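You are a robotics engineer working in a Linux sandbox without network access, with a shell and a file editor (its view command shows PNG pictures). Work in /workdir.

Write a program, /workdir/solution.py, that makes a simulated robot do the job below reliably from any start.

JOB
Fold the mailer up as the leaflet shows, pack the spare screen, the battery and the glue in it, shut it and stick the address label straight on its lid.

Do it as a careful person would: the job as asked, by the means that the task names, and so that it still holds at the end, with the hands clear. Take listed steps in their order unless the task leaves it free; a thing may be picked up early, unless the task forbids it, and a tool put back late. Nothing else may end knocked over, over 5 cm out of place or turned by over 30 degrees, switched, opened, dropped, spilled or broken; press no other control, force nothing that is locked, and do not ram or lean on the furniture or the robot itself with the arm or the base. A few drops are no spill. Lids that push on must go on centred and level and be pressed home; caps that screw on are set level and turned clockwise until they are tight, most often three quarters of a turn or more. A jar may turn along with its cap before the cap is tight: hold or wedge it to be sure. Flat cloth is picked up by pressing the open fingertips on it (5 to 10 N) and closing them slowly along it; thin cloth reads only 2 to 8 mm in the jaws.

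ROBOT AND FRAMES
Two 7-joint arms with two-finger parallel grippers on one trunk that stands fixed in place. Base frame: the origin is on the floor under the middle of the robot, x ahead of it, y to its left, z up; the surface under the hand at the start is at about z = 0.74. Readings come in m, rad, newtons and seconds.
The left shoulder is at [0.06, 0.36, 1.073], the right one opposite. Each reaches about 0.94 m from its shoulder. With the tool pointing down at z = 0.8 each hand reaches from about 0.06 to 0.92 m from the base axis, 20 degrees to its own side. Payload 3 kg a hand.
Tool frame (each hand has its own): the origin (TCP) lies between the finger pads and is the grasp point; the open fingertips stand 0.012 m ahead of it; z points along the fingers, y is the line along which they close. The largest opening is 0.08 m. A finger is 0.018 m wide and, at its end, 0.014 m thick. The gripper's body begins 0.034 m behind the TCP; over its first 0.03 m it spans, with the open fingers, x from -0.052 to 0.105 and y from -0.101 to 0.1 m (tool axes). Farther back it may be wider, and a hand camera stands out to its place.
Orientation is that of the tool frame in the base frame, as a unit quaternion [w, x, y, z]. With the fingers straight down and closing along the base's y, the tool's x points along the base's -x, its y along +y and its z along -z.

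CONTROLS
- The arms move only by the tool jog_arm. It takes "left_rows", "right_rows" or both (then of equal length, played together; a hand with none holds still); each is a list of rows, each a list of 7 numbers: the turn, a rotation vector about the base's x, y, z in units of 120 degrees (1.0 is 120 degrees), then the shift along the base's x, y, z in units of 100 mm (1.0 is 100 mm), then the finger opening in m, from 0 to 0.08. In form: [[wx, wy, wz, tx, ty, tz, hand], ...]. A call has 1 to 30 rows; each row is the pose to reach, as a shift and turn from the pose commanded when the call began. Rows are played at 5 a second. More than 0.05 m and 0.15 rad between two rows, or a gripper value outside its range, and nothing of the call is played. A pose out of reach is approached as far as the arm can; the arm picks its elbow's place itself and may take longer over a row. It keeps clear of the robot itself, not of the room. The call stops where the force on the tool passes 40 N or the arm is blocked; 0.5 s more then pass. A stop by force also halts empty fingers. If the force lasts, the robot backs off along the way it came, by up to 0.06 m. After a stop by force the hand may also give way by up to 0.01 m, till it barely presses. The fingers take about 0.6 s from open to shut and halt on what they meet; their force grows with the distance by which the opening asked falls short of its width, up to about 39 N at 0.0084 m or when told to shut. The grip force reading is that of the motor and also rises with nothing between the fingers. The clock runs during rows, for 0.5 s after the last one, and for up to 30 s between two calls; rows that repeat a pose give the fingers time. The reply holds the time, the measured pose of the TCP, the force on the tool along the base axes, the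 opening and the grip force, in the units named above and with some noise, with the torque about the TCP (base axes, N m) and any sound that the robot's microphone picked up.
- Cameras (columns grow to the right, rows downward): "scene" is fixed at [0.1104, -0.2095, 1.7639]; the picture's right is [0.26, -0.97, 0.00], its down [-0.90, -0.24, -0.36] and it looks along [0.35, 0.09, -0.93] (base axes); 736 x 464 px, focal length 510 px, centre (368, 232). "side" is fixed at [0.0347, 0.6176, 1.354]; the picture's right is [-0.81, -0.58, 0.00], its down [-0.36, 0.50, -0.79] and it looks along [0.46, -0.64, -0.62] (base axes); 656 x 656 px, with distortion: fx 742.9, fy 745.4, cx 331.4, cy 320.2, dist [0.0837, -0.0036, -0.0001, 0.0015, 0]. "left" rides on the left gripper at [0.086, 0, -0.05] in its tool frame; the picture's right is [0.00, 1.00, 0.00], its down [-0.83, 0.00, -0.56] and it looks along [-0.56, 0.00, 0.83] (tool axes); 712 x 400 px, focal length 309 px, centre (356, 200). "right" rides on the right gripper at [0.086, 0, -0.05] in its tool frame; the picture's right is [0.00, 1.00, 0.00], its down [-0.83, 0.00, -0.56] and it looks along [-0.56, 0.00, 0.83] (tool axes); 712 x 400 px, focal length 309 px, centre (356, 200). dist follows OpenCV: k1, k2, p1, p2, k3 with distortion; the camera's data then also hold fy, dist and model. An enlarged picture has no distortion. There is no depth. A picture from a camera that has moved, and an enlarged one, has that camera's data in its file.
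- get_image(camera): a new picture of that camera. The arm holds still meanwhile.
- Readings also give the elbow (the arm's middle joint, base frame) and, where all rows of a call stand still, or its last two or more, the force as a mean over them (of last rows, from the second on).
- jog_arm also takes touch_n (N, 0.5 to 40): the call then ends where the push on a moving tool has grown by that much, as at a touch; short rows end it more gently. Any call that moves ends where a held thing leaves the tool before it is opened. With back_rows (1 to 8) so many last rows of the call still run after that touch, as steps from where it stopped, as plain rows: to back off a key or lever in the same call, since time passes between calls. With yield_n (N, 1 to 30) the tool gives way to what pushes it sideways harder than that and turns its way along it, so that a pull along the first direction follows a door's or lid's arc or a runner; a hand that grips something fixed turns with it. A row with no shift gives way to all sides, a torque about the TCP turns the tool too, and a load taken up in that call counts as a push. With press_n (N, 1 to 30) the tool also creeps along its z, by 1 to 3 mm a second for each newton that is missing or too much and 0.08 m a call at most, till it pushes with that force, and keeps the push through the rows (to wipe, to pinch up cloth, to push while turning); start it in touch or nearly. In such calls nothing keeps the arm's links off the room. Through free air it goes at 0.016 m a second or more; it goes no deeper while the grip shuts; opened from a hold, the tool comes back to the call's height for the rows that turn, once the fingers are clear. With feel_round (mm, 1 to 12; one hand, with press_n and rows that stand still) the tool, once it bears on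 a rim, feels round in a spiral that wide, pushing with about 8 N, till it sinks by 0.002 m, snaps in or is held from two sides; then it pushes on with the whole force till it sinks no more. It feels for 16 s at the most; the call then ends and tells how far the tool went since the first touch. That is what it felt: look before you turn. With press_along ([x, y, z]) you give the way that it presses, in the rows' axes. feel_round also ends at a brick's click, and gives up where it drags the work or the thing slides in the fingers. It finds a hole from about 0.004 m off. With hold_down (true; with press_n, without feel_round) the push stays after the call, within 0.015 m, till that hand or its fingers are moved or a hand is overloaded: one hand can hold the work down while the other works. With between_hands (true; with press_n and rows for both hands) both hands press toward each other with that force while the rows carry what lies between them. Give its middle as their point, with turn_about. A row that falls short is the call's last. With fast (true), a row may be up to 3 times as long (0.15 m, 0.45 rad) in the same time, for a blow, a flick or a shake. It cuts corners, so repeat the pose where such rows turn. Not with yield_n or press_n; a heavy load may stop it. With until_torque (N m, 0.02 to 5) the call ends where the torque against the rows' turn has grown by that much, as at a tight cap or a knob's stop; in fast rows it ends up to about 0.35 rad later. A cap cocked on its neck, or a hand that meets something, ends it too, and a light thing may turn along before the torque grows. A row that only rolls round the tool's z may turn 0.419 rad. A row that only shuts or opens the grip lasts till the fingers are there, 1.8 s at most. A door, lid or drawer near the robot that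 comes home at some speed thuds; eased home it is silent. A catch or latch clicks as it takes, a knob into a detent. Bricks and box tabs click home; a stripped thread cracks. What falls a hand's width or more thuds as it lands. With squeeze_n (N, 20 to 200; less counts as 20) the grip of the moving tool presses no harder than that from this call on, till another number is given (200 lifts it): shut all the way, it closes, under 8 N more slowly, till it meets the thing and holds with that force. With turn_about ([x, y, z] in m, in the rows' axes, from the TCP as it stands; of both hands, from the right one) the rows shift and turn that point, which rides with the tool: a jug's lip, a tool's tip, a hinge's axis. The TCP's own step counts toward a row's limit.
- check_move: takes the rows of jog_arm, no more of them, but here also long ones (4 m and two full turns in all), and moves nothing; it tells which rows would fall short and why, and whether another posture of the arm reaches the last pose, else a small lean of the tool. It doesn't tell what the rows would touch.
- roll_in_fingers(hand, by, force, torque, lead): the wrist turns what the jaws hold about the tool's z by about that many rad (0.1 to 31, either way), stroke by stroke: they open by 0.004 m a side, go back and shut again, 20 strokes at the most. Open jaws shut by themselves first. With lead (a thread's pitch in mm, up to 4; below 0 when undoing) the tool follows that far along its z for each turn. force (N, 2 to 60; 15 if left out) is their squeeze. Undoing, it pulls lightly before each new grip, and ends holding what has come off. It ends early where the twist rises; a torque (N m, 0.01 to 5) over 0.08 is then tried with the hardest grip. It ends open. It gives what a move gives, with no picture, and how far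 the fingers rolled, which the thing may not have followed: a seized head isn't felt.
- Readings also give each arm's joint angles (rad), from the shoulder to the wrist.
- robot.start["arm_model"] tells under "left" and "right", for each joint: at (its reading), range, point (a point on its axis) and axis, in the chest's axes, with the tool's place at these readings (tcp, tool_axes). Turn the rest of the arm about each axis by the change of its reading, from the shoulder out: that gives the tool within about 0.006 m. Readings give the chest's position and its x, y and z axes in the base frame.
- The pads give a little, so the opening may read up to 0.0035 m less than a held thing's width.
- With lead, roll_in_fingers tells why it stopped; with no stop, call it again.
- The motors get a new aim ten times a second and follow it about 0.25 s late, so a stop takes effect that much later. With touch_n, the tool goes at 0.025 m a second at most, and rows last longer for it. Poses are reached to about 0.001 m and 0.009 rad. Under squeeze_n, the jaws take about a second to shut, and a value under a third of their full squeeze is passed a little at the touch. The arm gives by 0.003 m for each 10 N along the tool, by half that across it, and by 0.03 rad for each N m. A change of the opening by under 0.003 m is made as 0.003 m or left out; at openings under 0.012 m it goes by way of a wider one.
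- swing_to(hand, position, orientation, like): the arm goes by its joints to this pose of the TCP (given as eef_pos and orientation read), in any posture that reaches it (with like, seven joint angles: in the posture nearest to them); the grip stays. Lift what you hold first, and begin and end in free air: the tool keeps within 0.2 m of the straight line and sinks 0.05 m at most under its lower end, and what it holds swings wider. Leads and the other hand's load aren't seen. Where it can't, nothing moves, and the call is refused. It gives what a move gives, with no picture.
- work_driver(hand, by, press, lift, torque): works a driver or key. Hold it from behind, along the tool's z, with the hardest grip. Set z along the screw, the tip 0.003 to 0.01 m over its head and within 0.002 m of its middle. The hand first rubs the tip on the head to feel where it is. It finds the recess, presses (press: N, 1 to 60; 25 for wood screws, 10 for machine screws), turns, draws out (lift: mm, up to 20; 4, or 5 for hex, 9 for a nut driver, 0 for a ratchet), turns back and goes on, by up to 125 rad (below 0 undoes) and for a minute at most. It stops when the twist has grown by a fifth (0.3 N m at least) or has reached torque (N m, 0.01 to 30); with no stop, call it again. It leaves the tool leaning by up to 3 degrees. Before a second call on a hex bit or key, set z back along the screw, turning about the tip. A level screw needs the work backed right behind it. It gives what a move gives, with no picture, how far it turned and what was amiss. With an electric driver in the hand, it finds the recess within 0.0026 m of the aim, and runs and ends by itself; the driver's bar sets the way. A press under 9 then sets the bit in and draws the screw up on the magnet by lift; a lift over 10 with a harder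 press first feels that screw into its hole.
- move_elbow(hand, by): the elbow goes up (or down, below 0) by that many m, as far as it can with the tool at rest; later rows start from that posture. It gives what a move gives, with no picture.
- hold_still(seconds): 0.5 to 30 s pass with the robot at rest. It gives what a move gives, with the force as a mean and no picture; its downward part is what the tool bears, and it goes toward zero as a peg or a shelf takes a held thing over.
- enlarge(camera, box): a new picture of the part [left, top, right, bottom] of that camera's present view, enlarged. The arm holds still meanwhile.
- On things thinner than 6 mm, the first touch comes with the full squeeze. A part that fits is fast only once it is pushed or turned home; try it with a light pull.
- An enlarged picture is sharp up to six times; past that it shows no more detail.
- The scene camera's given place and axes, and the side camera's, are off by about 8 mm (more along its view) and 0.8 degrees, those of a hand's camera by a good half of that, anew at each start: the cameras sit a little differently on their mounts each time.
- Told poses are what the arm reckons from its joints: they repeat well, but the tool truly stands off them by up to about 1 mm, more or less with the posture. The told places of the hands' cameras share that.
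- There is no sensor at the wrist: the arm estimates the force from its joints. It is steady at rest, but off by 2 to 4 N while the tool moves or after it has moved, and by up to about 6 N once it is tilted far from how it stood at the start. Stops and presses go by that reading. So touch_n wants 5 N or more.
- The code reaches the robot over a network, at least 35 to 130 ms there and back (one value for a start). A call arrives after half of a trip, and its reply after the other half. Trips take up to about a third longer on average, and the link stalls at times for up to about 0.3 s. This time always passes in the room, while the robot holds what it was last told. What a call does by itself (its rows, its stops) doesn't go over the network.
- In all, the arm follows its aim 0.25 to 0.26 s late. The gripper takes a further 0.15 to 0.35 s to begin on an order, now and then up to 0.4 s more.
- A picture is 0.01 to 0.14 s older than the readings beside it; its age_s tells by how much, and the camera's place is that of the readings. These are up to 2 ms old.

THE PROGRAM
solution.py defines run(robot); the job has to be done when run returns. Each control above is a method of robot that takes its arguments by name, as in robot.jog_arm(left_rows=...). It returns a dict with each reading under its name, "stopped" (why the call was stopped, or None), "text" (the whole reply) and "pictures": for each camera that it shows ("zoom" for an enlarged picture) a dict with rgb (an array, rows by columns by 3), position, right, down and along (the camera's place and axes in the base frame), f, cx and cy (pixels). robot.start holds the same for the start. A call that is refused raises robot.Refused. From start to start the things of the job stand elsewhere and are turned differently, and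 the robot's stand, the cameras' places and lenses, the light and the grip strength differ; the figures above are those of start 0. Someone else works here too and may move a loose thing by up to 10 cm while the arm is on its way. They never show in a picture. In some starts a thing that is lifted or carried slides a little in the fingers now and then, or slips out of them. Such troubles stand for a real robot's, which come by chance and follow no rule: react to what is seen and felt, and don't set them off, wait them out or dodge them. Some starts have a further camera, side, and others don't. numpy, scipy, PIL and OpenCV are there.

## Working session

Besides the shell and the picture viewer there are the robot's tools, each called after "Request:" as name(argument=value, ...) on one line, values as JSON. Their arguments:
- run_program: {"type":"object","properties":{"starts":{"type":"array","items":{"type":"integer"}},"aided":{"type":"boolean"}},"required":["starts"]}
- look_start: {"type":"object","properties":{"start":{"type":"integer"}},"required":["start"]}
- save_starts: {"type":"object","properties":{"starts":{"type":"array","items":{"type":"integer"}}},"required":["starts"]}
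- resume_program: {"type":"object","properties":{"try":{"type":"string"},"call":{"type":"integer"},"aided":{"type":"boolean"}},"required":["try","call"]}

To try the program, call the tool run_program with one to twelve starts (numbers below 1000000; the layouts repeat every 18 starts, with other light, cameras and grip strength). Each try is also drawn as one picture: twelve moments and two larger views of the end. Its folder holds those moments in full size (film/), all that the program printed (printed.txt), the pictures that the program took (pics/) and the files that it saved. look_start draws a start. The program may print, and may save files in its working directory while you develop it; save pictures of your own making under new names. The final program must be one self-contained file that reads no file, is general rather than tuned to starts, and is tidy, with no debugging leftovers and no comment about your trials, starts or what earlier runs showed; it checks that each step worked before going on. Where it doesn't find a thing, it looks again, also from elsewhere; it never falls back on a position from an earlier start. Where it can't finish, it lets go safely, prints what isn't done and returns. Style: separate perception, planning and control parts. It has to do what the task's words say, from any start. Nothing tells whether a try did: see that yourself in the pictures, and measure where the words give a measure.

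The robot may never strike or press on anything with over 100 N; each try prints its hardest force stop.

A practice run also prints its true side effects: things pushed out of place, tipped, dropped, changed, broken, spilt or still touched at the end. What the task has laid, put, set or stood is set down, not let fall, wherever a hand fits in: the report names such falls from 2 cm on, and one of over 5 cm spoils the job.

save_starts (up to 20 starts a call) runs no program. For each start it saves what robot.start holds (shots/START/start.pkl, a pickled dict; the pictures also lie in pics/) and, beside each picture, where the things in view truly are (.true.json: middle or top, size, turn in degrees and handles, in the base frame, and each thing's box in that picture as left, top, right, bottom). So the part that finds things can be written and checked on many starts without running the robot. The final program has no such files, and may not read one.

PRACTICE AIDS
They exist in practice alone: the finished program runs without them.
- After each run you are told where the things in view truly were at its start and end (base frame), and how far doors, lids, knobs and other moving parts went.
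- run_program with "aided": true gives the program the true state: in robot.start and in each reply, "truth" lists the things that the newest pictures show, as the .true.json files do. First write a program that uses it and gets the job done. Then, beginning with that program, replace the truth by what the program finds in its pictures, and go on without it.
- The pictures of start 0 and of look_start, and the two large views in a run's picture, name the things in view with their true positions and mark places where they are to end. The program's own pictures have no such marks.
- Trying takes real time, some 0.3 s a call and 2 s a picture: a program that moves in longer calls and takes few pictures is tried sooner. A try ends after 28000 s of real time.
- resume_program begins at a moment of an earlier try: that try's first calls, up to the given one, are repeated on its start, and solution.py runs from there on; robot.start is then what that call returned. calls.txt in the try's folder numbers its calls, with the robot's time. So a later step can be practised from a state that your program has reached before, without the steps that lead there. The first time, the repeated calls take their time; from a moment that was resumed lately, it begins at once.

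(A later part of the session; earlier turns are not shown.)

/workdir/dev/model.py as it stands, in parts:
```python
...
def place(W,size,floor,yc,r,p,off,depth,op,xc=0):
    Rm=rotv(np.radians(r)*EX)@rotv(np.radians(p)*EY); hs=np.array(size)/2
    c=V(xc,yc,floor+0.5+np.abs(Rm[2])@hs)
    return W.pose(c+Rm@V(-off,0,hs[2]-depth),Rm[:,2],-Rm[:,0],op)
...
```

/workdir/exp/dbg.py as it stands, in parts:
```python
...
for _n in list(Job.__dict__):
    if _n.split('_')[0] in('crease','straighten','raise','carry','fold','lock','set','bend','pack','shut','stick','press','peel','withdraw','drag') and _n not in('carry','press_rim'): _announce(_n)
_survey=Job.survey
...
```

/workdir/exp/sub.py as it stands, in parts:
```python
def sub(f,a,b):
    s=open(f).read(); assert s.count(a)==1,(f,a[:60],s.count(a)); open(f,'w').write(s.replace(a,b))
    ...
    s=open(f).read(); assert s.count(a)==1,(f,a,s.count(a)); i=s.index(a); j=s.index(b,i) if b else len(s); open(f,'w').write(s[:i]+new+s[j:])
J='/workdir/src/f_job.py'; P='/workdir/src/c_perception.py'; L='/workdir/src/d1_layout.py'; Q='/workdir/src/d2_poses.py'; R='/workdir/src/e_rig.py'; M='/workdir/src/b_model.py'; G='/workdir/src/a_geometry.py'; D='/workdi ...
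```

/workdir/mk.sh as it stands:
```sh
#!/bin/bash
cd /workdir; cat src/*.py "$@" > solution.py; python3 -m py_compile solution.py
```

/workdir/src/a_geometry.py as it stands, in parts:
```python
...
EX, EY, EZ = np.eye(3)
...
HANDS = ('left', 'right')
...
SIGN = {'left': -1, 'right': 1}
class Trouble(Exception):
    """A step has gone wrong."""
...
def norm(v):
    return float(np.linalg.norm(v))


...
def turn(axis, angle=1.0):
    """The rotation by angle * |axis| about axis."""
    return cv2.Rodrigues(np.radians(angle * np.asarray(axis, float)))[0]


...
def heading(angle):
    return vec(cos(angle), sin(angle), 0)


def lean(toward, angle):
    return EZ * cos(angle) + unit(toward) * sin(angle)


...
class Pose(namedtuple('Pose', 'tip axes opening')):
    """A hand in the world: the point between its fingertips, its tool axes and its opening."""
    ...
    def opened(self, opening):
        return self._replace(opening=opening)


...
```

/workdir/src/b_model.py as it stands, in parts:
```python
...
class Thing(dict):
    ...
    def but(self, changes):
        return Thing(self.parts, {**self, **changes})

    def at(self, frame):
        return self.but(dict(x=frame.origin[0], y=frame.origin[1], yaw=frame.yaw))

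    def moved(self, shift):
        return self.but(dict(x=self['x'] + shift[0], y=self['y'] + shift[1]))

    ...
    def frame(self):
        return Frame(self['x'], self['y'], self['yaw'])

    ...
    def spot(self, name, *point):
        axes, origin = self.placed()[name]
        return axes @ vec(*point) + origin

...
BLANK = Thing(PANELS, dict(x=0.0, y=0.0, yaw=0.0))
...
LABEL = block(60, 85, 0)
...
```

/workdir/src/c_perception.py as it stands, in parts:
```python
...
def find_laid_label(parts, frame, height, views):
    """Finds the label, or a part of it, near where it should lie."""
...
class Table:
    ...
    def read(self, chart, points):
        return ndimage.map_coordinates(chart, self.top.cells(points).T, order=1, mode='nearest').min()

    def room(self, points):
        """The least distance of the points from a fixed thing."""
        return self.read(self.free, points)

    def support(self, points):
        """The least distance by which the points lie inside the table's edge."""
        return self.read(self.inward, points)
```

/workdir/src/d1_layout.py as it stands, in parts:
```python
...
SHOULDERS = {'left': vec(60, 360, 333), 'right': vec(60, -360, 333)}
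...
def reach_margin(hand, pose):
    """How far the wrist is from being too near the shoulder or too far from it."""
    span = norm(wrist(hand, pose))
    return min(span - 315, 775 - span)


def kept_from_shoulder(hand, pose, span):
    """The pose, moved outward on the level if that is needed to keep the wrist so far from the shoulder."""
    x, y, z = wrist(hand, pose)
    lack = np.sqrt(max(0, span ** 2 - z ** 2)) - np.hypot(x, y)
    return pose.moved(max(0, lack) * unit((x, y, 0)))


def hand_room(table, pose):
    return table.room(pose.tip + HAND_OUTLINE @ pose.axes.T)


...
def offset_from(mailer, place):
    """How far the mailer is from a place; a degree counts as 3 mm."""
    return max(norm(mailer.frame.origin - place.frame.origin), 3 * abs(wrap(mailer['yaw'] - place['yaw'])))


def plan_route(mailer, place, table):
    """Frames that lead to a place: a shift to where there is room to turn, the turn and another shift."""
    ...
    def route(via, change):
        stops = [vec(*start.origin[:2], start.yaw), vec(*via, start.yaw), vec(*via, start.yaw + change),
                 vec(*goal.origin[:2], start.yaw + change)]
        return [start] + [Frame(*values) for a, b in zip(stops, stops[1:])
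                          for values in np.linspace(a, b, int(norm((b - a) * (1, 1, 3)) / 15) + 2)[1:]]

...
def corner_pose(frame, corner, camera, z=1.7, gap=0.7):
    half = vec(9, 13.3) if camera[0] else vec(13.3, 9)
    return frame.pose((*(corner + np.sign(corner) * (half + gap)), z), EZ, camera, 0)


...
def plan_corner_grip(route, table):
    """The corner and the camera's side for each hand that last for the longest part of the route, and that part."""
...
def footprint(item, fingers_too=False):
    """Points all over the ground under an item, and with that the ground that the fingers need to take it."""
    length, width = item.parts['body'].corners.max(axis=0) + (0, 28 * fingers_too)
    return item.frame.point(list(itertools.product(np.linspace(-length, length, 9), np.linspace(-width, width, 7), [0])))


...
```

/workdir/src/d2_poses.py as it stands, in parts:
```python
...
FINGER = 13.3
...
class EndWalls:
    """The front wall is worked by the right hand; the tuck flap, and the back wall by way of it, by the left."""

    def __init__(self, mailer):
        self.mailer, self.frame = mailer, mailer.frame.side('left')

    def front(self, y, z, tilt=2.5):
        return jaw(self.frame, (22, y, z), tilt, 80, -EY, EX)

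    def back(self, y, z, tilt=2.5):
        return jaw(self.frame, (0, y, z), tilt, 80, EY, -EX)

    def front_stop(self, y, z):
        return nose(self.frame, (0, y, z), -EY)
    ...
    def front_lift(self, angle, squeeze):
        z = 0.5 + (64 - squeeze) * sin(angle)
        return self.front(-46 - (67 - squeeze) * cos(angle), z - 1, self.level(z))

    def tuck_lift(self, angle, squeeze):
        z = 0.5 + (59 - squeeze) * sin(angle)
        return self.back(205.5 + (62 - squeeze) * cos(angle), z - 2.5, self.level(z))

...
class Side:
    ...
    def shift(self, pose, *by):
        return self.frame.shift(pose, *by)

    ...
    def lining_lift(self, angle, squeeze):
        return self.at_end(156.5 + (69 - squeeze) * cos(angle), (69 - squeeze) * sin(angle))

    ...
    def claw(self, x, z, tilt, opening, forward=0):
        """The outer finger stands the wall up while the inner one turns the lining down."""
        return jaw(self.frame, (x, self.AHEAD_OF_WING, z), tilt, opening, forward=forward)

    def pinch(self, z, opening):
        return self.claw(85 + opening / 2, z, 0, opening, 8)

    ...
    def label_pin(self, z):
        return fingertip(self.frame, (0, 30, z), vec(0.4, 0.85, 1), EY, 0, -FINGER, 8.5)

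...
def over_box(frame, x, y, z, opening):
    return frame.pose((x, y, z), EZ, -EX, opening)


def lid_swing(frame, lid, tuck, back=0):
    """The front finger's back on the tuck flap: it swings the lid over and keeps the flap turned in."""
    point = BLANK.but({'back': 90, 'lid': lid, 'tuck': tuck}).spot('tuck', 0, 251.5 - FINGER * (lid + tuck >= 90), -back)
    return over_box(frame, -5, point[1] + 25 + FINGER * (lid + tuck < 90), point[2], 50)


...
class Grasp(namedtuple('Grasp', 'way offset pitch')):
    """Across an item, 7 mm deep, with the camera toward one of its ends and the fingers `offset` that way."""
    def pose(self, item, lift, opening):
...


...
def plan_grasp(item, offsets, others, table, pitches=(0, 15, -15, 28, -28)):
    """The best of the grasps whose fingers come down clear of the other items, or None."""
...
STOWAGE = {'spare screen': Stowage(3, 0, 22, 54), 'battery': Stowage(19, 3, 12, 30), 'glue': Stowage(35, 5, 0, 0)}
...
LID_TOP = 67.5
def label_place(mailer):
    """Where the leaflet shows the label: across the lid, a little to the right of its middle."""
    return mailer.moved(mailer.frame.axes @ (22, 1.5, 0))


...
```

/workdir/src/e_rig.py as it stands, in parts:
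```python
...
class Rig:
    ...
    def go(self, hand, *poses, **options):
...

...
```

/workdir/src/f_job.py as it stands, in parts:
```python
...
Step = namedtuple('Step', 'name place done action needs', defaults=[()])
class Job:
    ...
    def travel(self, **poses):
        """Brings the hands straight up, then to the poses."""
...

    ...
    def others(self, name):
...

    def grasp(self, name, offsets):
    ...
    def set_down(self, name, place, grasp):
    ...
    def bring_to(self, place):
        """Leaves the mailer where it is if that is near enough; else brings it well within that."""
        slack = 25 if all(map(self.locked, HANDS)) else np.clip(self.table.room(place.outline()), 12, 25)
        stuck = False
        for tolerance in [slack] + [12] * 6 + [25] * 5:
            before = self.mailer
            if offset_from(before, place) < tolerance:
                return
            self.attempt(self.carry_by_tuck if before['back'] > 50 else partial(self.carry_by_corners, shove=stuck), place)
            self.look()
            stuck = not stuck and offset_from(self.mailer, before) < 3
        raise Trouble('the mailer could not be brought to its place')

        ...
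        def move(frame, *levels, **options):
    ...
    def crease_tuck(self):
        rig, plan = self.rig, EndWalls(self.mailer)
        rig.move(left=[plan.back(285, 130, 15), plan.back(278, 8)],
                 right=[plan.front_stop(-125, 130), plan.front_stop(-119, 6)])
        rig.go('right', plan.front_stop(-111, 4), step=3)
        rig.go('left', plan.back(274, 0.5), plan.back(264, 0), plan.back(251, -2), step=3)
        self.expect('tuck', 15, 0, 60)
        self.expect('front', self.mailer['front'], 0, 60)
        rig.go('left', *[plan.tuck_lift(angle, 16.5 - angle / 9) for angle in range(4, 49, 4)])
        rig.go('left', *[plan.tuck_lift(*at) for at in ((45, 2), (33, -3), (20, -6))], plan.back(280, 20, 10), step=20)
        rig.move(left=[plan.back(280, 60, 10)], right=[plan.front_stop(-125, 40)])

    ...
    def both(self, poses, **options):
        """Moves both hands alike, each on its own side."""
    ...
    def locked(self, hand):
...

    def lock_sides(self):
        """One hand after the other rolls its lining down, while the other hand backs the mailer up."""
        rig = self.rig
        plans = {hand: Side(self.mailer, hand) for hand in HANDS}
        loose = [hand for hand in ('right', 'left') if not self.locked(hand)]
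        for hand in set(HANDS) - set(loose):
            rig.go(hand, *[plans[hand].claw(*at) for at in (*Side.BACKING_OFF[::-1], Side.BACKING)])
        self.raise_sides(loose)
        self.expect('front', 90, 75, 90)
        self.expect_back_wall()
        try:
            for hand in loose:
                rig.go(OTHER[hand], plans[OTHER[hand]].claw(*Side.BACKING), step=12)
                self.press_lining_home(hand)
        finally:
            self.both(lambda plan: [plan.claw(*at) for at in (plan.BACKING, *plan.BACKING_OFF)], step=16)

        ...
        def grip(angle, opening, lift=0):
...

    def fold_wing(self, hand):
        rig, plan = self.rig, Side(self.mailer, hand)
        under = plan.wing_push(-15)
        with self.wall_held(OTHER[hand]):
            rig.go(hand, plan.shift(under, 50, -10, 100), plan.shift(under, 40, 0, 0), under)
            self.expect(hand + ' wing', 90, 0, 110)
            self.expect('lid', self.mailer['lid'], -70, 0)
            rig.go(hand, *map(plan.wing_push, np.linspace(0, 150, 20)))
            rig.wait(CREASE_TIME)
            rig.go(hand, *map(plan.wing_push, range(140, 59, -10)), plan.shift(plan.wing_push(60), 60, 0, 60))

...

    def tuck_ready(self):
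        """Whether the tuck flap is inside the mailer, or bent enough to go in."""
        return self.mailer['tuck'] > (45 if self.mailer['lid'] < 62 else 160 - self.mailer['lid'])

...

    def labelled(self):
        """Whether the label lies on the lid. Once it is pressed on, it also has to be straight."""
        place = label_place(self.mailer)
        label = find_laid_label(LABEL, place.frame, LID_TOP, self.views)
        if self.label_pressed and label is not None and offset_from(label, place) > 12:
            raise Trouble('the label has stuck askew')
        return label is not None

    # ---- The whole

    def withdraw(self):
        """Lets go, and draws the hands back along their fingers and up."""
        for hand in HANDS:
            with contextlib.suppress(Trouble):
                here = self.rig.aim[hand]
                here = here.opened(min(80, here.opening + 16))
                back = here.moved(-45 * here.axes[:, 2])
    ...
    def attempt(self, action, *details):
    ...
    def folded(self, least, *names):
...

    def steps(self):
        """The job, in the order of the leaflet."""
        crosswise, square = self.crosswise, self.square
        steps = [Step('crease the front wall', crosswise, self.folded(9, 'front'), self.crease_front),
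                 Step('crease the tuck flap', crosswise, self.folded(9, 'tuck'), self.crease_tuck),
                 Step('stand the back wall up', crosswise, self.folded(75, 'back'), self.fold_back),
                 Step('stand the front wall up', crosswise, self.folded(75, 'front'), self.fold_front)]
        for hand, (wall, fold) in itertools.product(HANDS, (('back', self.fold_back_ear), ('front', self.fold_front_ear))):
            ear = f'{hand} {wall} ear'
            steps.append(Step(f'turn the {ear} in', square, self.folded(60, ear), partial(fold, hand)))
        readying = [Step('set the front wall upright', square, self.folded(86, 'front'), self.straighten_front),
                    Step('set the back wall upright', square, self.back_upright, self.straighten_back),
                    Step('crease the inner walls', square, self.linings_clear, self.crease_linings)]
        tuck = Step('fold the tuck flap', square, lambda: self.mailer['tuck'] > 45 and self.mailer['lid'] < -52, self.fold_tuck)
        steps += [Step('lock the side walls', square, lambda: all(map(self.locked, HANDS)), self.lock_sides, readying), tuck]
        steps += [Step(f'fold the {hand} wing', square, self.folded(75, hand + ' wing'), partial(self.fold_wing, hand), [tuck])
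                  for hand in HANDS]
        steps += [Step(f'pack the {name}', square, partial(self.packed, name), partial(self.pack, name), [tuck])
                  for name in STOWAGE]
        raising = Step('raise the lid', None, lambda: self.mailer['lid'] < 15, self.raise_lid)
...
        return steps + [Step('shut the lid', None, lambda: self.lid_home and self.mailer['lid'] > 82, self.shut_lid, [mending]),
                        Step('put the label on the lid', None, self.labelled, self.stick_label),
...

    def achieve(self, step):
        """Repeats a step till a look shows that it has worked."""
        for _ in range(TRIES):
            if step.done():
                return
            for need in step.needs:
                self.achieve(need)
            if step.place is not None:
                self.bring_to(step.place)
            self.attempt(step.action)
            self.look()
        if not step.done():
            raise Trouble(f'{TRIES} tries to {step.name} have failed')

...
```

```bash
cd /workdir; awk 'length>120 {print FILENAME":"FNR": "$0}' src/*.py | sed 's/^src.//'
```

```text
b_model.py:101:     corners = np.array([(x, hand.opening / 2 + y, z) for x in (-14, 14) for y, z in ((-4, 4), (19, 4), (-4, -46), (34, -46))])
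c_perception.py:68:         return self.warmth * (-1 if colour == 'blue' else 1), ~masks['ground'] & ~masks['card'] & self.clear, masks['ground']
d1_layout.py:50:             span = min(norm(turned.frame.point(point) + (*place, 0) - SHOULDERS[hand]) for hand, point in wrists.items())
d1_layout.py:51:             return (8 * max(0, 20 - room) + 30 * max(0, 3 - room) + 10 * max(0, 295 - span) + norm(np.subtract(place, wish))
d1_layout.py:90: CORNER_PAIRS = [((130 * s, 50.5), (-130 * s, -50.5)) for s in (1, -1)] + [((73 * s, 208.5), (-130 * s, -50.5)) for s in (1, -1)]
d1_layout.py:101:     """How amply a hand can keep its fingertips in a corner, at each frame of a route. A lack weighs more than a surplus."""
d1_layout.py:139:             options.append((norm(route[-1].origin - place.frame.origin) - 3 * min(margin, 20), {hand: (corner, camera)}, route))
d1_layout.py:143:     return next((shove for shove in shoves if plan_corner_grip(plan_route(mailer.at(shove[1][-1]), place, table), table)), shoves[0])
d1_layout.py:149:     return item.frame.point(list(itertools.product(np.linspace(-length, length, 9), np.linspace(-width, width, 7), [0])))
d1_layout.py:153:     """A place for an item that is clear of the busy areas, and where a hand fits over its middle and `offset` beside that."""
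d1_layout.py:159:         margins = (table.read(chart, ground) - 20, table.support(ground) - 12, min(hand_room(table, pose) for pose in poses) - 25,
d1_layout.py:160:                    min(reach_margin('left', pose) for pose in poses) - 20, table.read(neighbours, footprint(place, True)) - 10,
d2_poses.py:104:     BACK_EAR_SWEEP = ((140, 42, 30), (125, 30, 30), (112, 19, 31), (100, 13, 33), (86, 12, 35), (73, 14, 37), (64, 19, 38), (54, 29, 38))
d2_poses.py:117:     FRONT_EAR_STROKE = ((-75, 30, 42, 0.33, FINGER, -8.5), (-55, 36, 19, 0.33, -FINGER, -8.5), (15, 36, 19, 0.33, -FINGER, -8.5),
d2_poses.py:118:                         (60, 36, 22, 0.33, -FINGER, -8.5), (80, 34, 26, 0.3, -FINGER, -8.5), (105, 31, 32, 0.15, -FINGER, 8.5),
d2_poses.py:196:     point = BLANK.but({'back': 90, 'lid': lid, 'tuck': tuck}).spot('tuck', 0, 251.5 - FINGER * (lid + tuck >= 90), -back)
d2_poses.py:211:         return item.frame.pose((self.way * self.offset, 0, height), lean(EX * self.way, self.pitch), EX * self.way, opening)
d2_poses.py:226:         ground = [(grasp.way * grasp.offset + x, side * (width + y), 0) for x in (-12, 12) for y in (8, 18, 28) for side in (1, -1)]
d2_poses.py:233:     return min(filter(clear, itertools.starmap(Grasp, itertools.product((1, -1), offsets, pitches))), key=cost, default=None)
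d2_poses.py:242:         grasp = min((Grasp(way, offset, 0).pose(item.moved(shift), 0, 0) for way in (1, -1)), key=partial(awkwardness, table=table))
d2_poses.py:243:         margins = (3 * table.read(crowd, swept) - 15, 3 * table.room(swept), 3 * table.support(swept), hand_room(table, grasp) - 20,
d2_poses.py:247:     presses = [item.frame.pose((0, 0, item.parts['body'].height - 2.2), EZ, heading(angle), 0) for angle in range(0, 360, 15)]
e_rig.py:43:             path += [kept_from_shoulder(hand, Pose(last.tip + (pose.tip - last.tip) * part, turn(spin, part) @ last.axes, pose.opening), span)
f_job.py:11: # place is where the mailer has to be for the step; done judges by the last look; needs are steps that every try rests on.
f_job.py:38:             self.travel(**{hand: rig.aim[hand].moved(EZ * max(0, 280 - rig.aim[hand].tip[2])).opened(80) for hand in hands})
f_job.py:104:             self.attempt(self.set_aside, max(in_the_way, key=lambda name: (bool(self.grasp(name, [0])), self.items[name]['y'])))
f_job.py:111:             self.set_down(name, place, plan_grasp(place, [grasp.offset], self.others(name), self.table, [grasp.pitch]) or grasp)
f_job.py:162:         """Comes down on an item in stages, looking at each, for someone may move it meanwhile. Returns whether it is held."""
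f_job.py:233:             self.attempt(self.carry_by_tuck if before['back'] > 50 else partial(self.carry_by_corners, shove=stuck), place)
f_job.py:243:             self.rig.move(**{hand: [kept_from_shoulder(hand, corner_pose(frame, *grip[hand], *level), 311) for level in levels]
f_job.py:277:         rig.go('right', *[plan.front_lift(*at) for at in ((45, 2), (33, -3), (20, -6))], plan.front(-125, 20, 10), step=20)
f_job.py:352:         rig.go(hand, plan.shift(behind, 70, 0, 130), plan.shift(behind, 55, 0, 45), plan.shift(behind, 30, 3, 3), behind)
f_job.py:372:         rig.go('right', plan.front_fold(85), plan.front_fold(95), plan.front_fold(95), plan.front_fold(85), outside, step=4)
f_job.py:389:         """Leaning out, it would bring its ears in the way of the rims; leaning in, the wings in the way of the linings."""
f_job.py:406:             self.both(lambda plan: [plan.lining_lift(angle, 4 + angle / 30) for angle in range(stage + 2, stage + 11, 2)])
f_job.py:413:         return all(self.mailer.spot(hand + ' lining', 222 * SIGN[hand], 0, 0)[2] > 20 or self.locked(hand) for hand in HANDS)
f_job.py:439:         """Rolls the lining down. Then by turns presses on the rim and pinches the lining to the wall, till its tab clicks in."""
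f_job.py:441:         way, clicks = [plan.claw(*at) for at in (plan.WALL_UP[-1], *plan.LINING_DOWN)] + [plan.pinch(40, 24)], rig.clicks
f_job.py:532:                *[over_box(frame, -5, y, z, 50) for y, z in ((-15, 85), (-18, 76), (-20, 70), (-20, 67))], step=5, exact=True)
f_job.py:554:         """A tuck flap that has missed its way in is pressed flat. The lid has to go up again before that can be mended."""
f_job.py:618:         """The label may drag the mailer along, so the left hand keeps an eye on both. Returns the label's place and the views."""
f_job.py:624:         """Lays the label's far end on the lid, and again if it lies askew. Returns the frame that was right for that."""
f_job.py:649:         rig.go('left', left.shift(left.label_pin(130), 60, 50, 0), left.shift(left.label_pin(90), 0, 15, 0), left.label_pin(76))
f_job.py:700:         for hand, (wall, fold) in itertools.product(HANDS, (('back', self.fold_back_ear), ('front', self.fold_front_ear))):
f_job.py:706:         tuck = Step('fold the tuck flap', square, lambda: self.mailer['tuck'] > 45 and self.mailer['lid'] < -52, self.fold_tuck)
f_job.py:707:         steps += [Step('lock the side walls', square, lambda: all(map(self.locked, HANDS)), self.lock_sides, readying), tuck]
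f_job.py:708:         steps += [Step(f'fold the {hand} wing', square, self.folded(75, hand + ' wing'), partial(self.fold_wing, hand), [tuck])
f_job.py:714:         return steps + [Step('shut the lid', None, lambda: self.lid_home and self.mailer['lid'] > 82, self.shut_lid, [mending]),
f_job.py:716:                         Step('press the label on straight', None, lambda: self.label_pressed and self.labelled(), self.press_label)]
```

```bash
cd /workdir; cp -r src /tmp/src_before_tidy; python3 - <<'EOT'
E={
'b_model.py':{101:'''    section = ((-4, 4), (19, 4), (-4, -46), (34, -46))
    corners = np.array([(x, hand.opening / 2 + y, z) for x in (-14, 14) for y, z in section])'''},
'c_perception.py':{68:'''        inside = ~masks['ground'] & ~masks['card'] & self.clear
        return self.warmth * (-1 if colour == 'blue' else 1), inside, masks['ground']'''},
'd1_layout.py':{
50:'''            span = min(norm(turned.frame.point(point) + (*place, 0) - SHOULDERS[hand])
                       for hand, point in wrists.items())''',
51:'''            footed = table.support(turned.frame.point([footing]) + (*place, 0))
            return (8 * max(0, 20 - room) + 30 * max(0, 3 - room) + 10 * max(0, 295 - span) + 20 * max(0, -footed)''',
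52:'''                    + norm(np.subtract(place, wish)))''',
90:'''CORNER_PAIRS = [((x * s, y), (-130 * s, -50.5)) for x, y in ((130, 50.5), (73, 208.5)) for s in (1, -1)]''',
101:'''    """How amply a hand can stay in a corner, at each frame of a route. A lack weighs more than a surplus."""''',
139:'''            cost = norm(route[-1].origin - place.frame.origin) - 3 * min(margin, 20)
            options.append((cost, {hand: (corner, camera)}, route))''',
143:'''    return next(((grip, route) for grip, route in shoves
                 if plan_corner_grip(plan_route(mailer.at(route[-1]), place, table), table)), shoves[0])''',
149:'''    return item.frame.point([(x, y, 0) for x in np.linspace(-length, length, 9) for y in np.linspace(-width, width, 7)])''',
153:'''    """A place for an item that is clear of the busy areas, where a hand fits over its middle and `offset` beside it."""''',
159:'''        margins = (table.read(chart, ground) - 20,
                   table.support(ground) - 12,
                   min(hand_room(table, pose) for pose in poses) - 25,''',
160:'''                   min(reach_margin('left', pose) for pose in poses) - 20,
                   table.read(neighbours, footprint(place, True)) - 10,'''},
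'd2_poses.py':{
104:'''    BACK_EAR_SWEEP = ((140, 42, 30), (125, 30, 30), (112, 19, 31), (100, 13, 33),
                      (86, 12, 35), (73, 14, 37), (64, 19, 38), (54, 29, 38))''',
117:'''    FRONT_EAR_STROKE = ((-75, 30, 42, 0.33, FINGER, -8.5), (-55, 36, 19, 0.33, -FINGER, -8.5),
                        (15, 36, 19, 0.33, -FINGER, -8.5), (60, 36, 22, 0.33, -FINGER, -8.5),''',
118:'''                        (80, 34, 26, 0.3, -FINGER, -8.5), (105, 31, 32, 0.15, -FINGER, 8.5),''',
196:'''    shape, hanging = BLANK.but({'back': 90, 'lid': lid, 'tuck': tuck}), lid + tuck >= 90
    point = shape.spot('tuck', 0, 251.5 - FINGER * hanging, -back)''',
197:'''    return over_box(frame, -5, point[1] + 25 + FINGER * (not hanging), point[2], 50)''',
211:'''        toward = EX * self.way
        return item.frame.pose(toward * self.offset + EZ * height, lean(toward, self.pitch), toward, opening)''',
226:'''        ground = [(grasp.way * grasp.offset + x, side * (width + y), 0)
                  for x in (-12, 12) for y in (8, 18, 28) for side in (1, -1)]''',
233:'''    grasps = itertools.starmap(Grasp, itertools.product((1, -1), offsets, pitches))
    return min(filter(clear, grasps), key=cost, default=None)''',
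242:'''        grasp = min((Grasp(way, offset, 0).pose(item.moved(shift), 0, 0) for way in (1, -1)),
                    key=partial(awkwardness, table=table))''',
243:'''        margins = (3 * table.read(crowd, swept) - 15, 3 * table.room(swept), 3 * table.support(swept),''',
244:'''                   hand_room(table, grasp) - 20, table.read(neighbours, footprint(item.moved(shift), True)) - 10)''',
247:'''    top = (0, 0, item.parts['body'].height - 2.2)
    presses = [item.frame.pose(top, EZ, heading(angle), 0) for angle in range(0, 360, 15)]'''},
'e_rig.py':{43:'''            for part in np.linspace(0, 1, count + 1)[1:]:
                between = Pose(last.tip + (pose.tip - last.tip) * part, turn(spin, part) @ last.axes, pose.opening)''',
44:'''                path.append(kept_from_shoulder(hand, between, span))'''},
'f_job.py':{
11:'''# place is where the mailer has to be for the step, done judges by the last look, and needs are the steps that every
# try of it rests on.''',
38:'''            self.travel(**{hand: rig.aim[hand].moved(EZ * max(0, 280 - rig.aim[hand].tip[2])).opened(80)
                           for hand in hands})''',
104:'''            first = max(in_the_way, key=lambda name: (bool(self.grasp(name, [0])), self.items[name]['y']))
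            self.attempt(self.set_aside, first)''',
111:'''            release = plan_grasp(place, [grasp.offset], self.others(name), self.table, [grasp.pitch])
            self.set_down(name, place, release or grasp)''',
162:'''        """Comes down on an item in stages, looking at each, for someone may move it. Returns whether it is held."""''',
233:'''            carry = self.carry_by_tuck if before['back'] > 50 else partial(self.carry_by_corners, shove=stuck)
            self.attempt(carry, place)''',
243:'''            poses = {hand: [kept_from_shoulder(hand, corner_pose(frame, *grip[hand], *level), 311) for level in levels]
                     for hand in grip}''',
244:'''            self.rig.move(**poses, **options)''',
277:'''        rig.go('right', *[plan.front_lift(*at) for at in EASING_OFF], plan.front(-125, 20, 10), step=20)''',
352:'''        rig.go(hand, *[plan.shift(behind, *by) for by in ((70, 0, 130), (55, 0, 45), (30, 3, 3))], behind)''',
372:'''        rig.go('right', *map(plan.front_fold, (85, 95, 95, 85)), outside, step=4)''',
389:'''        """Leaning out, it would put its ears in the way of the rims; leaning in, the wings in that of the linings."""''',
406:'''            angles = range(stage + 2, stage + 11, 2)
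            self.both(lambda plan: [plan.lining_lift(angle, 4 + angle / 30) for angle in angles])''',
413:'''        return all(self.mailer.spot(hand + ' lining', 222 * SIGN[hand], 0, 0)[2] > 20 or self.locked(hand)
                   for hand in HANDS)''',
439:'''        """Rolls the lining down, then by turns presses on the rim and pinches the lining, till its tab clicks in."""''',
441:'''        way = [plan.claw(*at) for at in (plan.WALL_UP[-1], *plan.LINING_DOWN)] + [plan.pinch(40, 24)]
        clicks = rig.clicks''',
531:'''        over = [lid_swing(frame, lid, np.interp(lid, lids, tucks)) for lid in np.linspace(start, 60, 36)[1:]]''',
532:'''        down = [over_box(frame, -5, y, z, 50) for y, z in ((-15, 85), (-18, 76), (-20, 70), (-20, 67))]
        rig.go('left', *over, *down, step=5, exact=True)''',
554:'''        """A tuck flap that has missed its way in is pressed flat. The lid has to go up again for that to be mended."""''',
618:'''        """The label may drag the mailer along, so the left hand watches both. Returns the label's place and views."""''',
624:'''        """Lays the label's far end on the lid, and again if it lies askew. Returns the frame that was right for it."""''',
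649:'''        rig.go('left', left.shift(left.label_pin(130), 60, 50, 0), left.shift(left.label_pin(90), 0, 15, 0),
               left.label_pin(76))'''}}
for f,ed in E.items():
    p='/workdir/src/'+f; L=open(p).read().split('\n')
    for n,t in ed.items(): L[n-1]=t
    open(p,'w').write('\n'.join(L))
exec(open('/workdir/exp/sub.py').read())
sub(J,"rig.go('left', *[plan.tuck_lift(*at) for at in ((45, 2), (33, -3), (20, -6))], plan.back(280, 20, 10), step=20)","rig.go('left', *[plan.tuck_lift(*at) for at in plan.EASING_OFF], plan.back(280, 20, 10), step=20)")
sub(J,"for at in EASING_OFF]","for at in plan.EASING_OFF]")
sub(Q,'''by way of it, by the left."""

''','''by way of it, by the left."""
    # The angles and squeezes by which a lifted panel is let down again.
    EASING_OFF = ((45, 2), (33, -3), (20, -6))

''')
between(J,"    def steps(self):","    def achieve(",'''    def wall_steps(self):
        crosswise, square = self.crosswise, self.square
        steps = [Step('crease the front wall', crosswise, self.folded(9, 'front'), self.crease_front),
                 Step('crease the tuck flap', crosswise, self.folded(9, 'tuck'), self.crease_tuck),
                 Step('stand the back wall up', crosswise, self.folded(75, 'back'), self.fold_back),
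                 Step('stand the front wall up', crosswise, self.folded(75, 'front'), self.fold_front)]
        for hand in HANDS:
            for ear, fold in ((hand + ' back ear', self.fold_back_ear), (hand + ' front ear', self.fold_front_ear)):
                steps.append(Step(f'turn the {ear} in', square, self.folded(60, ear), partial(fold, hand)))
        readying = [Step('set the front wall upright', square, self.folded(86, 'front'), self.straighten_front),
                    Step('set the back wall upright', square, self.back_upright, self.straighten_back),
                    Step('crease the inner walls', square, self.linings_clear, self.crease_linings)]
        return steps + [Step('lock the side walls', square, self.sides_locked, self.lock_sides, readying)]

    def steps(self):
        """The job, in the order of the leaflet."""
        square = self.square
        tuck = Step('fold the tuck flap', square, self.lid_out_of_the_way, self.fold_tuck)
        wings = [Step(f'fold the {hand} wing', square, self.folded(75, hand + ' wing'), partial(self.fold_wing, hand),
                      [tuck]) for hand in HANDS]
        packing = [Step(f'pack the {name}', square, partial(self.packed, name), partial(self.pack, name), [tuck])
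                   for name in STOWAGE]
        raising = Step('raise the lid', None, lambda: self.mailer['lid'] < 15, self.raise_lid)
        mending = Step('fold the tuck flap anew', None, self.tuck_ready, self.fold_tuck, [raising])
        return [*self.wall_steps(), tuck, *wings, *packing,
                Step('shut the lid', None, self.lid_shut, self.shut_lid, [mending]),
                Step('put the label on the lid', None, self.labelled, self.stick_label),
                Step('press the label on straight', None, self.label_fast, self.press_label)]

''')
sub(J,'''    def lock_sides(self):''','''    def sides_locked(self):
        return all(map(self.locked, HANDS))

    def lock_sides(self):''')
sub(J,"slack = 25 if all(map(self.locked, HANDS)) else","slack = 25 if self.sides_locked() else")
sub(J,'''    def fold_wing(self, hand):''','''    def lid_out_of_the_way(self):
        return self.mailer['tuck'] > 45 and self.mailer['lid'] < -52

    def fold_wing(self, hand):''')
sub(J,'''    def tuck_ready(self):''','''    def lid_shut(self):
        return self.lid_home and self.mailer['lid'] > 82

    def tuck_ready(self):''')
between(J,"    def labelled(self):","    # ---- The whole",'''    def laid_label(self):
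        return find_laid_label(LABEL, label_place(self.mailer).frame, LID_TOP, self.views)

    def labelled(self):
        return self.laid_label() is not None

    def label_fast(self):
        label = self.laid_label() if self.label_pressed else None
        if label is not None and offset_from(label, label_place(self.mailer)) > 12:
            raise Trouble('the label has stuck askew')
        return label is not None

''')
sub(D,"and _n not in('carry','press_rim')","and _n not in('carry','press_rim','folded')")
EOT
awk 'length>120 {print FILENAME":"FNR": "$0}' src/*.py; diff -r /tmp/src_before_tidy src | grep -c '^[<>]'; diff /tmp/src_before_tidy/d1_layout.py src/d1_layout.py | sed -n 1,14p;  diff /tmp/src_before_tidy/e_rig.py src/e_rig.py; sed -n 118,124p src/d2_poses.py; ./mk.sh exp/dbg.py; python3 exp/plans.py 2>&1 | tail -4 | cut -c1-200
```

```text
186
50,52c50,54
<             span = min(norm(turned.frame.point(point) + (*place, 0) - SHOULDERS[hand]) for hand, point in wrists.items())
<             return (8 * max(0, 20 - room) + 30 * max(0, 3 - room) + 10 * max(0, 295 - span) + norm(np.subtract(place, wish))
<                     + 20 * max(0, -table.support(turned.frame.point([footing]) + (*place, 0))))
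---
>             span = min(norm(turned.frame.point(point) + (*place, 0) - SHOULDERS[hand])
>                        for hand, point in wrists.items())
>             footed = table.support(turned.frame.point([footing]) + (*place, 0))
>             return (8 * max(0, 20 - room) + 30 * max(0, 3 - room) + 10 * max(0, 295 - span) + 20 * max(0, -footed)
>                     + norm(np.subtract(place, wish)))
90c92
< CORNER_PAIRS = [((130 * s, 50.5), (-130 * s, -50.5)) for s in (1, -1)] + [((73 * s, 208.5), (-130 * s, -50.5)) for s in (1, -1)]
---
> CORNER_PAIRS = [((x * s, y), (-130 * s, -50.5)) for x, y in ((130, 50.5), (73, 208.5)) for s in (1, -1)]
43,44c43,45
<             path += [kept_from_shoulder(hand, Pose(last.tip + (pose.tip - last.tip) * part, turn(spin, part) @ last.axes, pose.opening), span)
<                      for part in np.linspace(0, 1, count + 1)[1:]]
---
>             for part in np.linspace(0, 1, count + 1)[1:]:
>                 between = Pose(last.tip + (pose.tip - last.tip) * part, turn(spin, part) @ last.axes, pose.opening)
>                 path.append(kept_from_shoulder(hand, between, span))
                   (70, 97.2, 51), (90, 82.7, 48), (110, 65.8, 42), (130, 53.8, 34.2), (150, 43.8, 24.6))
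    # The ear's angle, the radius and height of a spot on it, the hand's lean toward the robot and the spot of its tips.
    FRONT_EAR_STROKE = ((-75, 30, 42, 0.33, FINGER, -8.5), (-55, 36, 19, 0.33, -FINGER, -8.5),
                        (15, 36, 19, 0.33, -FINGER, -8.5), (60, 36, 22, 0.33, -FINGER, -8.5),
                        (80, 34, 26, 0.3, -FINGER, -8.5), (105, 31, 32, 0.15, -FINGER, 8.5),
                        (150, 34, 32, 0, -FINGER, 8.5))

14 (590, 10) room 23 sup 25 (460, 40) [] ['31/31 room27 reach25 sup17']
15 (630, 60) room 11 sup 17 (500, 60) [] ['5/21 room87 reach64 sup58', '18/18 room46 reach103 sup33']
16 (590, 20) room 3 sup 28 (470, 20) [] ['7/33 room23 reach125 sup22', '26/28 room12 reach56 sup20', '5/5 room83 reach141 sup57']
17 (590, -30) room 33 sup 28 (470, 20) [] ['19/33 room40 reach54 sup104', '16/16 room70 reach126 sup59']
```

```bash
cd /workdir; ./mk.sh exp/dbg.py; wc -l solution.py; python3 -c "import ast;ast.parse(open('solution.py').read())"; ls
```

```text
2158 solution.py
__pycache__
brief.sh
cls.py
col.py
dev
exp
geo.py
last.sh
lay
ld.py
lds.py
mk.sh
mont.py
off.py
pics
rect.py
res.sh
res2.sh
runs
shots
solution.py
src
start0
survey.py
t1.py
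t2.py
tab.py
top.py
```

Request:
run_program(starts=[134,135,136,137,138,139,140,141,142,143,144,145], aided=true)

```text
start 134: the program ran to its end; ended at 1337 s after 632 calls; force stops 0; side effects: none; picture: runs/248_start134/film.png
truly, at the start (base frame, m): mailer middle [0.467, -0.15, 0.741], turned -29.0 degrees; spare screen middle [0.279, 0.196, 0.748], turned 94.0 degrees; mailer inside top [0.469, -0.147, 0.743], turned -29.0 degrees; battery middle [0.417, 0.206, 0.748], turned 31.0 degrees; glue middle [0.527, 0.197, 0.749], turned -110.0 degrees; address label middle [0.402, -0.449, 0.815], turned -104.0 degrees; mailer front wall middle [0.428, -0.222, 0.741], turned to 0.0 degrees (shut 90.0, open 0.0); mailer right front ear middle [0.522, -0.271, 0.741], turned to -0.0 degrees (shut 90.0, open 0.0); sealed ampelvo carton middle [0.817, 0.335, 0.791], turned -92.0 degrees; label feeder middle [0.442, -0.459, 0.777], turned -104.0 degrees; mailer tuck flap middle [0.58, 0.058, 0.741], turned to -0.0 degrees (shut 90.0, open 0.0); mailer left front ear middle [0.335, -0.17, 0.741], turned to -0.0 degrees (shut 90.0, open 0.0); mailer right outer wall middle [0.573, -0.208, 0.741], turned to -0.0 degrees (shut 90.0, open 0.0); mailer right wall top middle [0.604, -0.225, 0.741], turned to -0.0 degrees (shut 90.0, open 0.0); mailer left outer wall middle [0.36, -0.092, 0.741], turned to -0.0 degrees (shut 90.0, open 0.0); mailer right inner wall middle [0.635, -0.242, 0.741], turned to -0.0 degrees (shut 90.0, open 0.0)
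truly, at the end (base frame, m): mailer middle [0.447, 0.004, 0.741], turned -91.0 degrees; spare screen middle [0.448, 0.006, 0.751], turned 89.0 degrees; mailer inside top [0.451, 0.004, 0.743], turned -91.0 degrees; battery middle [0.45, 0.004, 0.767], turned 89.0 degrees; glue middle [0.448, 0.001, 0.784], turned -91.0 degrees; address label middle [0.45, -0.015, 0.806], turned -91.0 degrees; mailer left wall top middle [0.448, 0.089, 0.807], turned to 89.5 degrees (shut 90.0, open 0.0); mailer right wall top middle [0.447, -0.082, 0.807], turned to 89.9 degrees (shut 90.0, open 0.0); mailer left outer wall middle [0.448, 0.092, 0.774], turned to 89.6 degrees (shut 90.0, open 0.0); mailer left lid wing middle [0.45, 0.08, 0.781], turned to 91.0 degrees (shut 90.0, open 0.0); label feeder middle [0.441, -0.459, 0.777], turned -104.0 degrees; mailer left inner wall middle [0.448, 0.085, 0.775], turned to 89.8 degrees (shut 90.0, open 0.0); mailer right outer wall middle [0.447, -0.085, 0.774], turned to 89.6 degrees (shut 90.0, open 0.0); mailer left front ear middle [0.42, 0.089, 0.773], turned to 89.4 degrees (shut 90.0, open 0.0); mailer right lid wing middle [0.449, -0.072, 0.781], turned to 92.3 degrees (shut 90.0, open 0.0); mailer left back ear middle [0.475, 0.088, 0.772], turned to 89.4 degrees (shut 90.0, open 0.0)
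truly, parts that move: mailer front wall turns from 90 (shut) to 0 (open) degrees: 0 at the start, 0 to 150.4 on the way, 89.2 at the end; mailer right front ear turns from 90 (shut) to 0 (open) degrees: -0 at the start, -46.8 to 152.1 on the way, 89.4 at the end; mailer tuck flap turns from 90 (shut) to 0 (open) degrees: -0 at the start, -0.1 to 107.3 on the way, 88.1 at the end; mailer left front ear turns from 90 (shut) to 0 (open) degrees: -0 at the start, -56.2 to 151.5 on the way, 89.4 at the end; mailer right outer wall turns from 90 (shut) to 0 (open) degrees: -0 at the start, -0.1 to 90.4 on the way, 89.6 at the end; mailer right wall top turns from 90 (shut) to 0 (open) degrees: -0 at the start, -1 to 92.8 on the way, 89.9 at the end; mailer left outer wall turns from 90 (shut) to 0 (open) degrees: -0 at the start, -0.2 to 90.5 on the way, 89.6 at the end; mailer right inner wall turns from 90 (shut) to 0 (open) degrees: -0 at the start, -0 to 139.1 on the way, 89.4 at the end
The mailer is folded, packed, shut and labelled.

start 135: the program ran to its end; ended at 1381 s after 668 calls; force stops 0; side effects: none; picture: runs/248_start135/film.png
truly, at the start (base frame, m): mailer middle [0.473, -0.015, 0.741], turned 127.0 degrees; spare screen middle [0.601, 0.174, 0.748], turned -12.0 degrees; mailer inside top [0.47, -0.018, 0.743], turned 127.0 degrees; battery middle [0.47, 0.315, 0.748], turned 137.0 degrees; glue middle [0.648, 0.372, 0.749], turned -92.0 degrees; address label middle [0.606, -0.382, 0.815], turned -84.0 degrees; mailer left inner wall middle [0.59, -0.168, 0.741], turned to -0.0 degrees (shut 90.0, open 0.0); mailer left wall top middle [0.569, -0.14, 0.741], turned to -0.0 degrees (shut 90.0, open 0.0); mailer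 left front ear middle [0.601, -0.051, 0.741], turned to -0.0 degrees (shut 90.0, open 0.0); mailer leaflet middle [0.864, -0.149, 0.873], turned -81.0 degrees; mailer left outer wall middle [0.547, -0.112, 0.741], turned to -0.0 degrees (shut 90.0, open 0.0); mailer left back ear middle [0.474, -0.149, 0.741], turned to 0.0 degrees (shut 90.0, open 0.0); mailer front wall middle [0.538, 0.034, 0.741], turned to 0.0 degrees (shut 90.0, open 0.0); label feeder middle [0.646, -0.378, 0.777], turned -84.0 degrees; mailer right front ear middle [0.472, 0.118, 0.741], turned to -0.0 degrees (shut 90.0, open 0.0); mailer back wall middle [0.408, -0.065, 0.741], turned to -0.0 degrees (shut 90.0, open 0.0)
truly, at the end (base frame, m): mailer middle [0.488, 0.015, 0.741], turned -90.0 degrees; spare screen middle [0.489, 0.018, 0.751], turned -90.0 degrees; mailer inside top [0.492, 0.015, 0.743], turned -90.0 degrees; battery middle [0.489, 0.016, 0.767], turned 89.0 degrees; glue middle [0.49, 0.015, 0.784], turned -90.0 degrees; address label middle [0.492, -0.005, 0.806], turned -90.0 degrees; mailer left wall top middle [0.488, 0.101, 0.807], turned to 89.6 degrees (shut 90.0, open 0.0); mailer right wall top middle [0.489, -0.07, 0.806], turned to 90.5 degrees (shut 90.0, open 0.0); mailer left outer wall middle [0.488, 0.104, 0.774], turned to 89.6 degrees (shut 90.0, open 0.0); mailer left lid wing middle [0.49, 0.091, 0.781], turned to 92.3 degrees (shut 90.0, open 0.0); mailer left front ear middle [0.46, 0.1, 0.773], turned to 89.4 degrees (shut 90.0, open 0.0); mailer left inner wall middle [0.488, 0.097, 0.775], turned to 89.7 degrees (shut 90.0, open 0.0); mailer left back ear middle [0.515, 0.101, 0.772], turned to 89.4 degrees (shut 90.0, open 0.0); mailer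 right outer wall middle [0.489, -0.073, 0.774], turned to 89.6 degrees (shut 90.0, open 0.0); mailer right front ear middle [0.461, -0.07, 0.773], turned to 89.4 degrees (shut 90.0, open 0.0); mailer right lid wing middle [0.49, -0.06, 0.781], turned to 93.0 degrees (shut 90.0, open 0.0)
truly, parts that move: mailer left inner wall turns from 90 (shut) to 0 (open) degrees: -0 at the start, -0 to 140.1 on the way, 89.7 at the end; mailer left wall top turns from 90 (shut) to 0 (open) degrees: -0 at the start, -0.6 to 93.2 on the way, 89.6 at the end; mailer left front ear turns from 90 (shut) to 0 (open) degrees: -0 at the start, -56.4 to 152.6 on the way, 89.4 at the end; mailer left outer wall turns from 90 (shut) to 0 (open) degrees: -0 at the start, -0.2 to 90.5 on the way, 89.6 at the end; mailer left back ear turns from 90 (shut) to 0 (open) degrees: 0 at the start, -44.1 to 152.1 on the way, 89.4 at the end; mailer front wall turns from 90 (shut) to 0 (open) degrees: 0 at the start, 0 to 149.2 on the way, 89.2 at the end; mailer right front ear turns from 90 (shut) to 0 (open) degrees: -0 at the start, -44 to 155.8 on the way, 89.4 at the end; mailer back wall turns from 90 (shut) to 0 (open) degrees: -0 at the start, -0 to 152.1 on the way, 91.2 at the end
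The mailer is folded, packed, shut and labelled.

start 136: the program ran to its end; ended at 1533 s after 762 calls; force stops 0; side effects: none; picture: runs/248_start136/film.png
truly, at the start (base frame, m): mailer middle [0.455, 0.001, 0.741], turned -151.0 degrees; spare screen middle [0.39, 0.249, 0.748], turned -26.0 degrees; mailer inside top [0.457, -0.002, 0.743], turned -151.0 degrees; battery middle [0.448, 0.439, 0.748], turned 153.0 degrees; glue middle [0.692, 0.268, 0.749], turned -177.0 degrees; address label middle [0.389, -0.336, 0.815], turned -65.0 degrees; mailer right outer wall middle [0.349, -0.057, 0.741], turned to -0.0 degrees (shut 90.0, open 0.0); mailer right back ear middle [0.4, -0.12, 0.741], turned to 0.0 degrees (shut 90.0, open 0.0); mailer right wall top middle [0.318, -0.074, 0.741], turned to -0.0 degrees (shut 90.0, open 0.0); mailer back wall middle [0.495, -0.07, 0.741], turned to -0.0 degrees (shut 90.0, open 0.0); mailer right front ear middle [0.324, 0.021, 0.741], turned to -0.0 degrees (shut 90.0, open 0.0); mailer right inner wall middle [0.287, -0.091, 0.741], turned to -0.0 degrees (shut 90.0, open 0.0); mailer right lid wing middle [0.444, -0.188, 0.741], turned to 0.0 degrees (shut 90.0, open 0.0); mailer front wall middle [0.416, 0.073, 0.741], turned to 0.0 degrees (shut 90.0, open 0.0); mailer lid middle [0.533, -0.14, 0.741], turned to -0.0 degrees (shut 90.0, open 0.0); mailer left back ear middle [0.587, -0.018, 0.741], turned to 0.0 degrees (shut 90.0, open 0.0)
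truly, at the end (base frame, m): mailer middle [0.484, 0.142, 0.741], turned -90.0 degrees; spare screen middle [0.483, 0.148, 0.751], turned -90.0 degrees; mailer inside top [0.488, 0.142, 0.743], turned -90.0 degrees; battery middle [0.486, 0.145, 0.767], turned 90.0 degrees; glue middle [0.486, 0.142, 0.784], turned 90.0 degrees; address label middle [0.484, 0.121, 0.806], turned -89.0 degrees; mailer left wall top middle [0.483, 0.227, 0.807], turned to 89.2 degrees (shut 90.0, open 0.0); mailer lid middle [0.484, 0.142, 0.804], turned to 91.5 degrees (shut 90.0, open 0.0); mailer left lid wing middle [0.485, 0.218, 0.781], turned to 91.5 degrees (shut 90.0, open 0.0); label feeder middle [0.426, -0.319, 0.777], turned -65.0 degrees; mailer left outer wall middle [0.483, 0.23, 0.774], turned to 89.6 degrees (shut 90.0, open 0.0); mailer left front ear middle [0.455, 0.227, 0.773], turned to 89.4 degrees (shut 90.0, open 0.0); mailer left inner wall middle [0.483, 0.223, 0.775], turned to 90.2 degrees (shut 90.0, open 0.0); mailer left back ear middle [0.51, 0.227, 0.772], turned to 89.4 degrees (shut 90.0, open 0.0); mailer front wall middle [0.434, 0.142, 0.774], turned to 89.2 degrees (shut 90.0, open 0.0); mailer tuck flap middle [0.437, 0.142, 0.773], turned to 88.1 degrees (shut 90.0, open 0.0)
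truly, parts that move: mailer right outer wall turns from 90 (shut) to 0 (open) degrees: -0 at the start, -0.1 to 90.4 on the way, 89.6 at the end; mailer right back ear turns from 90 (shut) to 0 (open) degrees: 0 at the start, -44.4 to 138.6 on the way, 89.4 at the end; mailer right wall top turns from 90 (shut) to 0 (open) degrees: -0 at the start, -0.4 to 92.6 on the way, 92.1 at the end; mailer back wall turns from 90 (shut) to 0 (open) degrees: -0 at the start, -0 to 152.2 on the way, 91.2 at the end; mailer right front ear turns from 90 (shut) to 0 (open) degrees: -0 at the start, -43.5 to 154.1 on the way, 89.4 at the end; mailer right inner wall turns from 90 (shut) to 0 (open) degrees: -0 at the start, -0 to 140.1 on the way, 87.3 at the end; mailer right lid wing turns from 90 (shut) to 0 (open) degrees: 0 at the start, 0 to 151.9 on the way, 89.1 at the end; mailer front wall turns from 90 (shut) to 0 (open) degrees: 0 at the start, 0 to 149 on the way, 89.2 at the end
Drawing back, as a move was cut short: out of reach
The mailer is folded, packed, shut and labelled.

start 137: the program ran to its end; ended at 1365 s after 632 calls; force stops 0; side effects: none; picture: runs/248_start137/film.png
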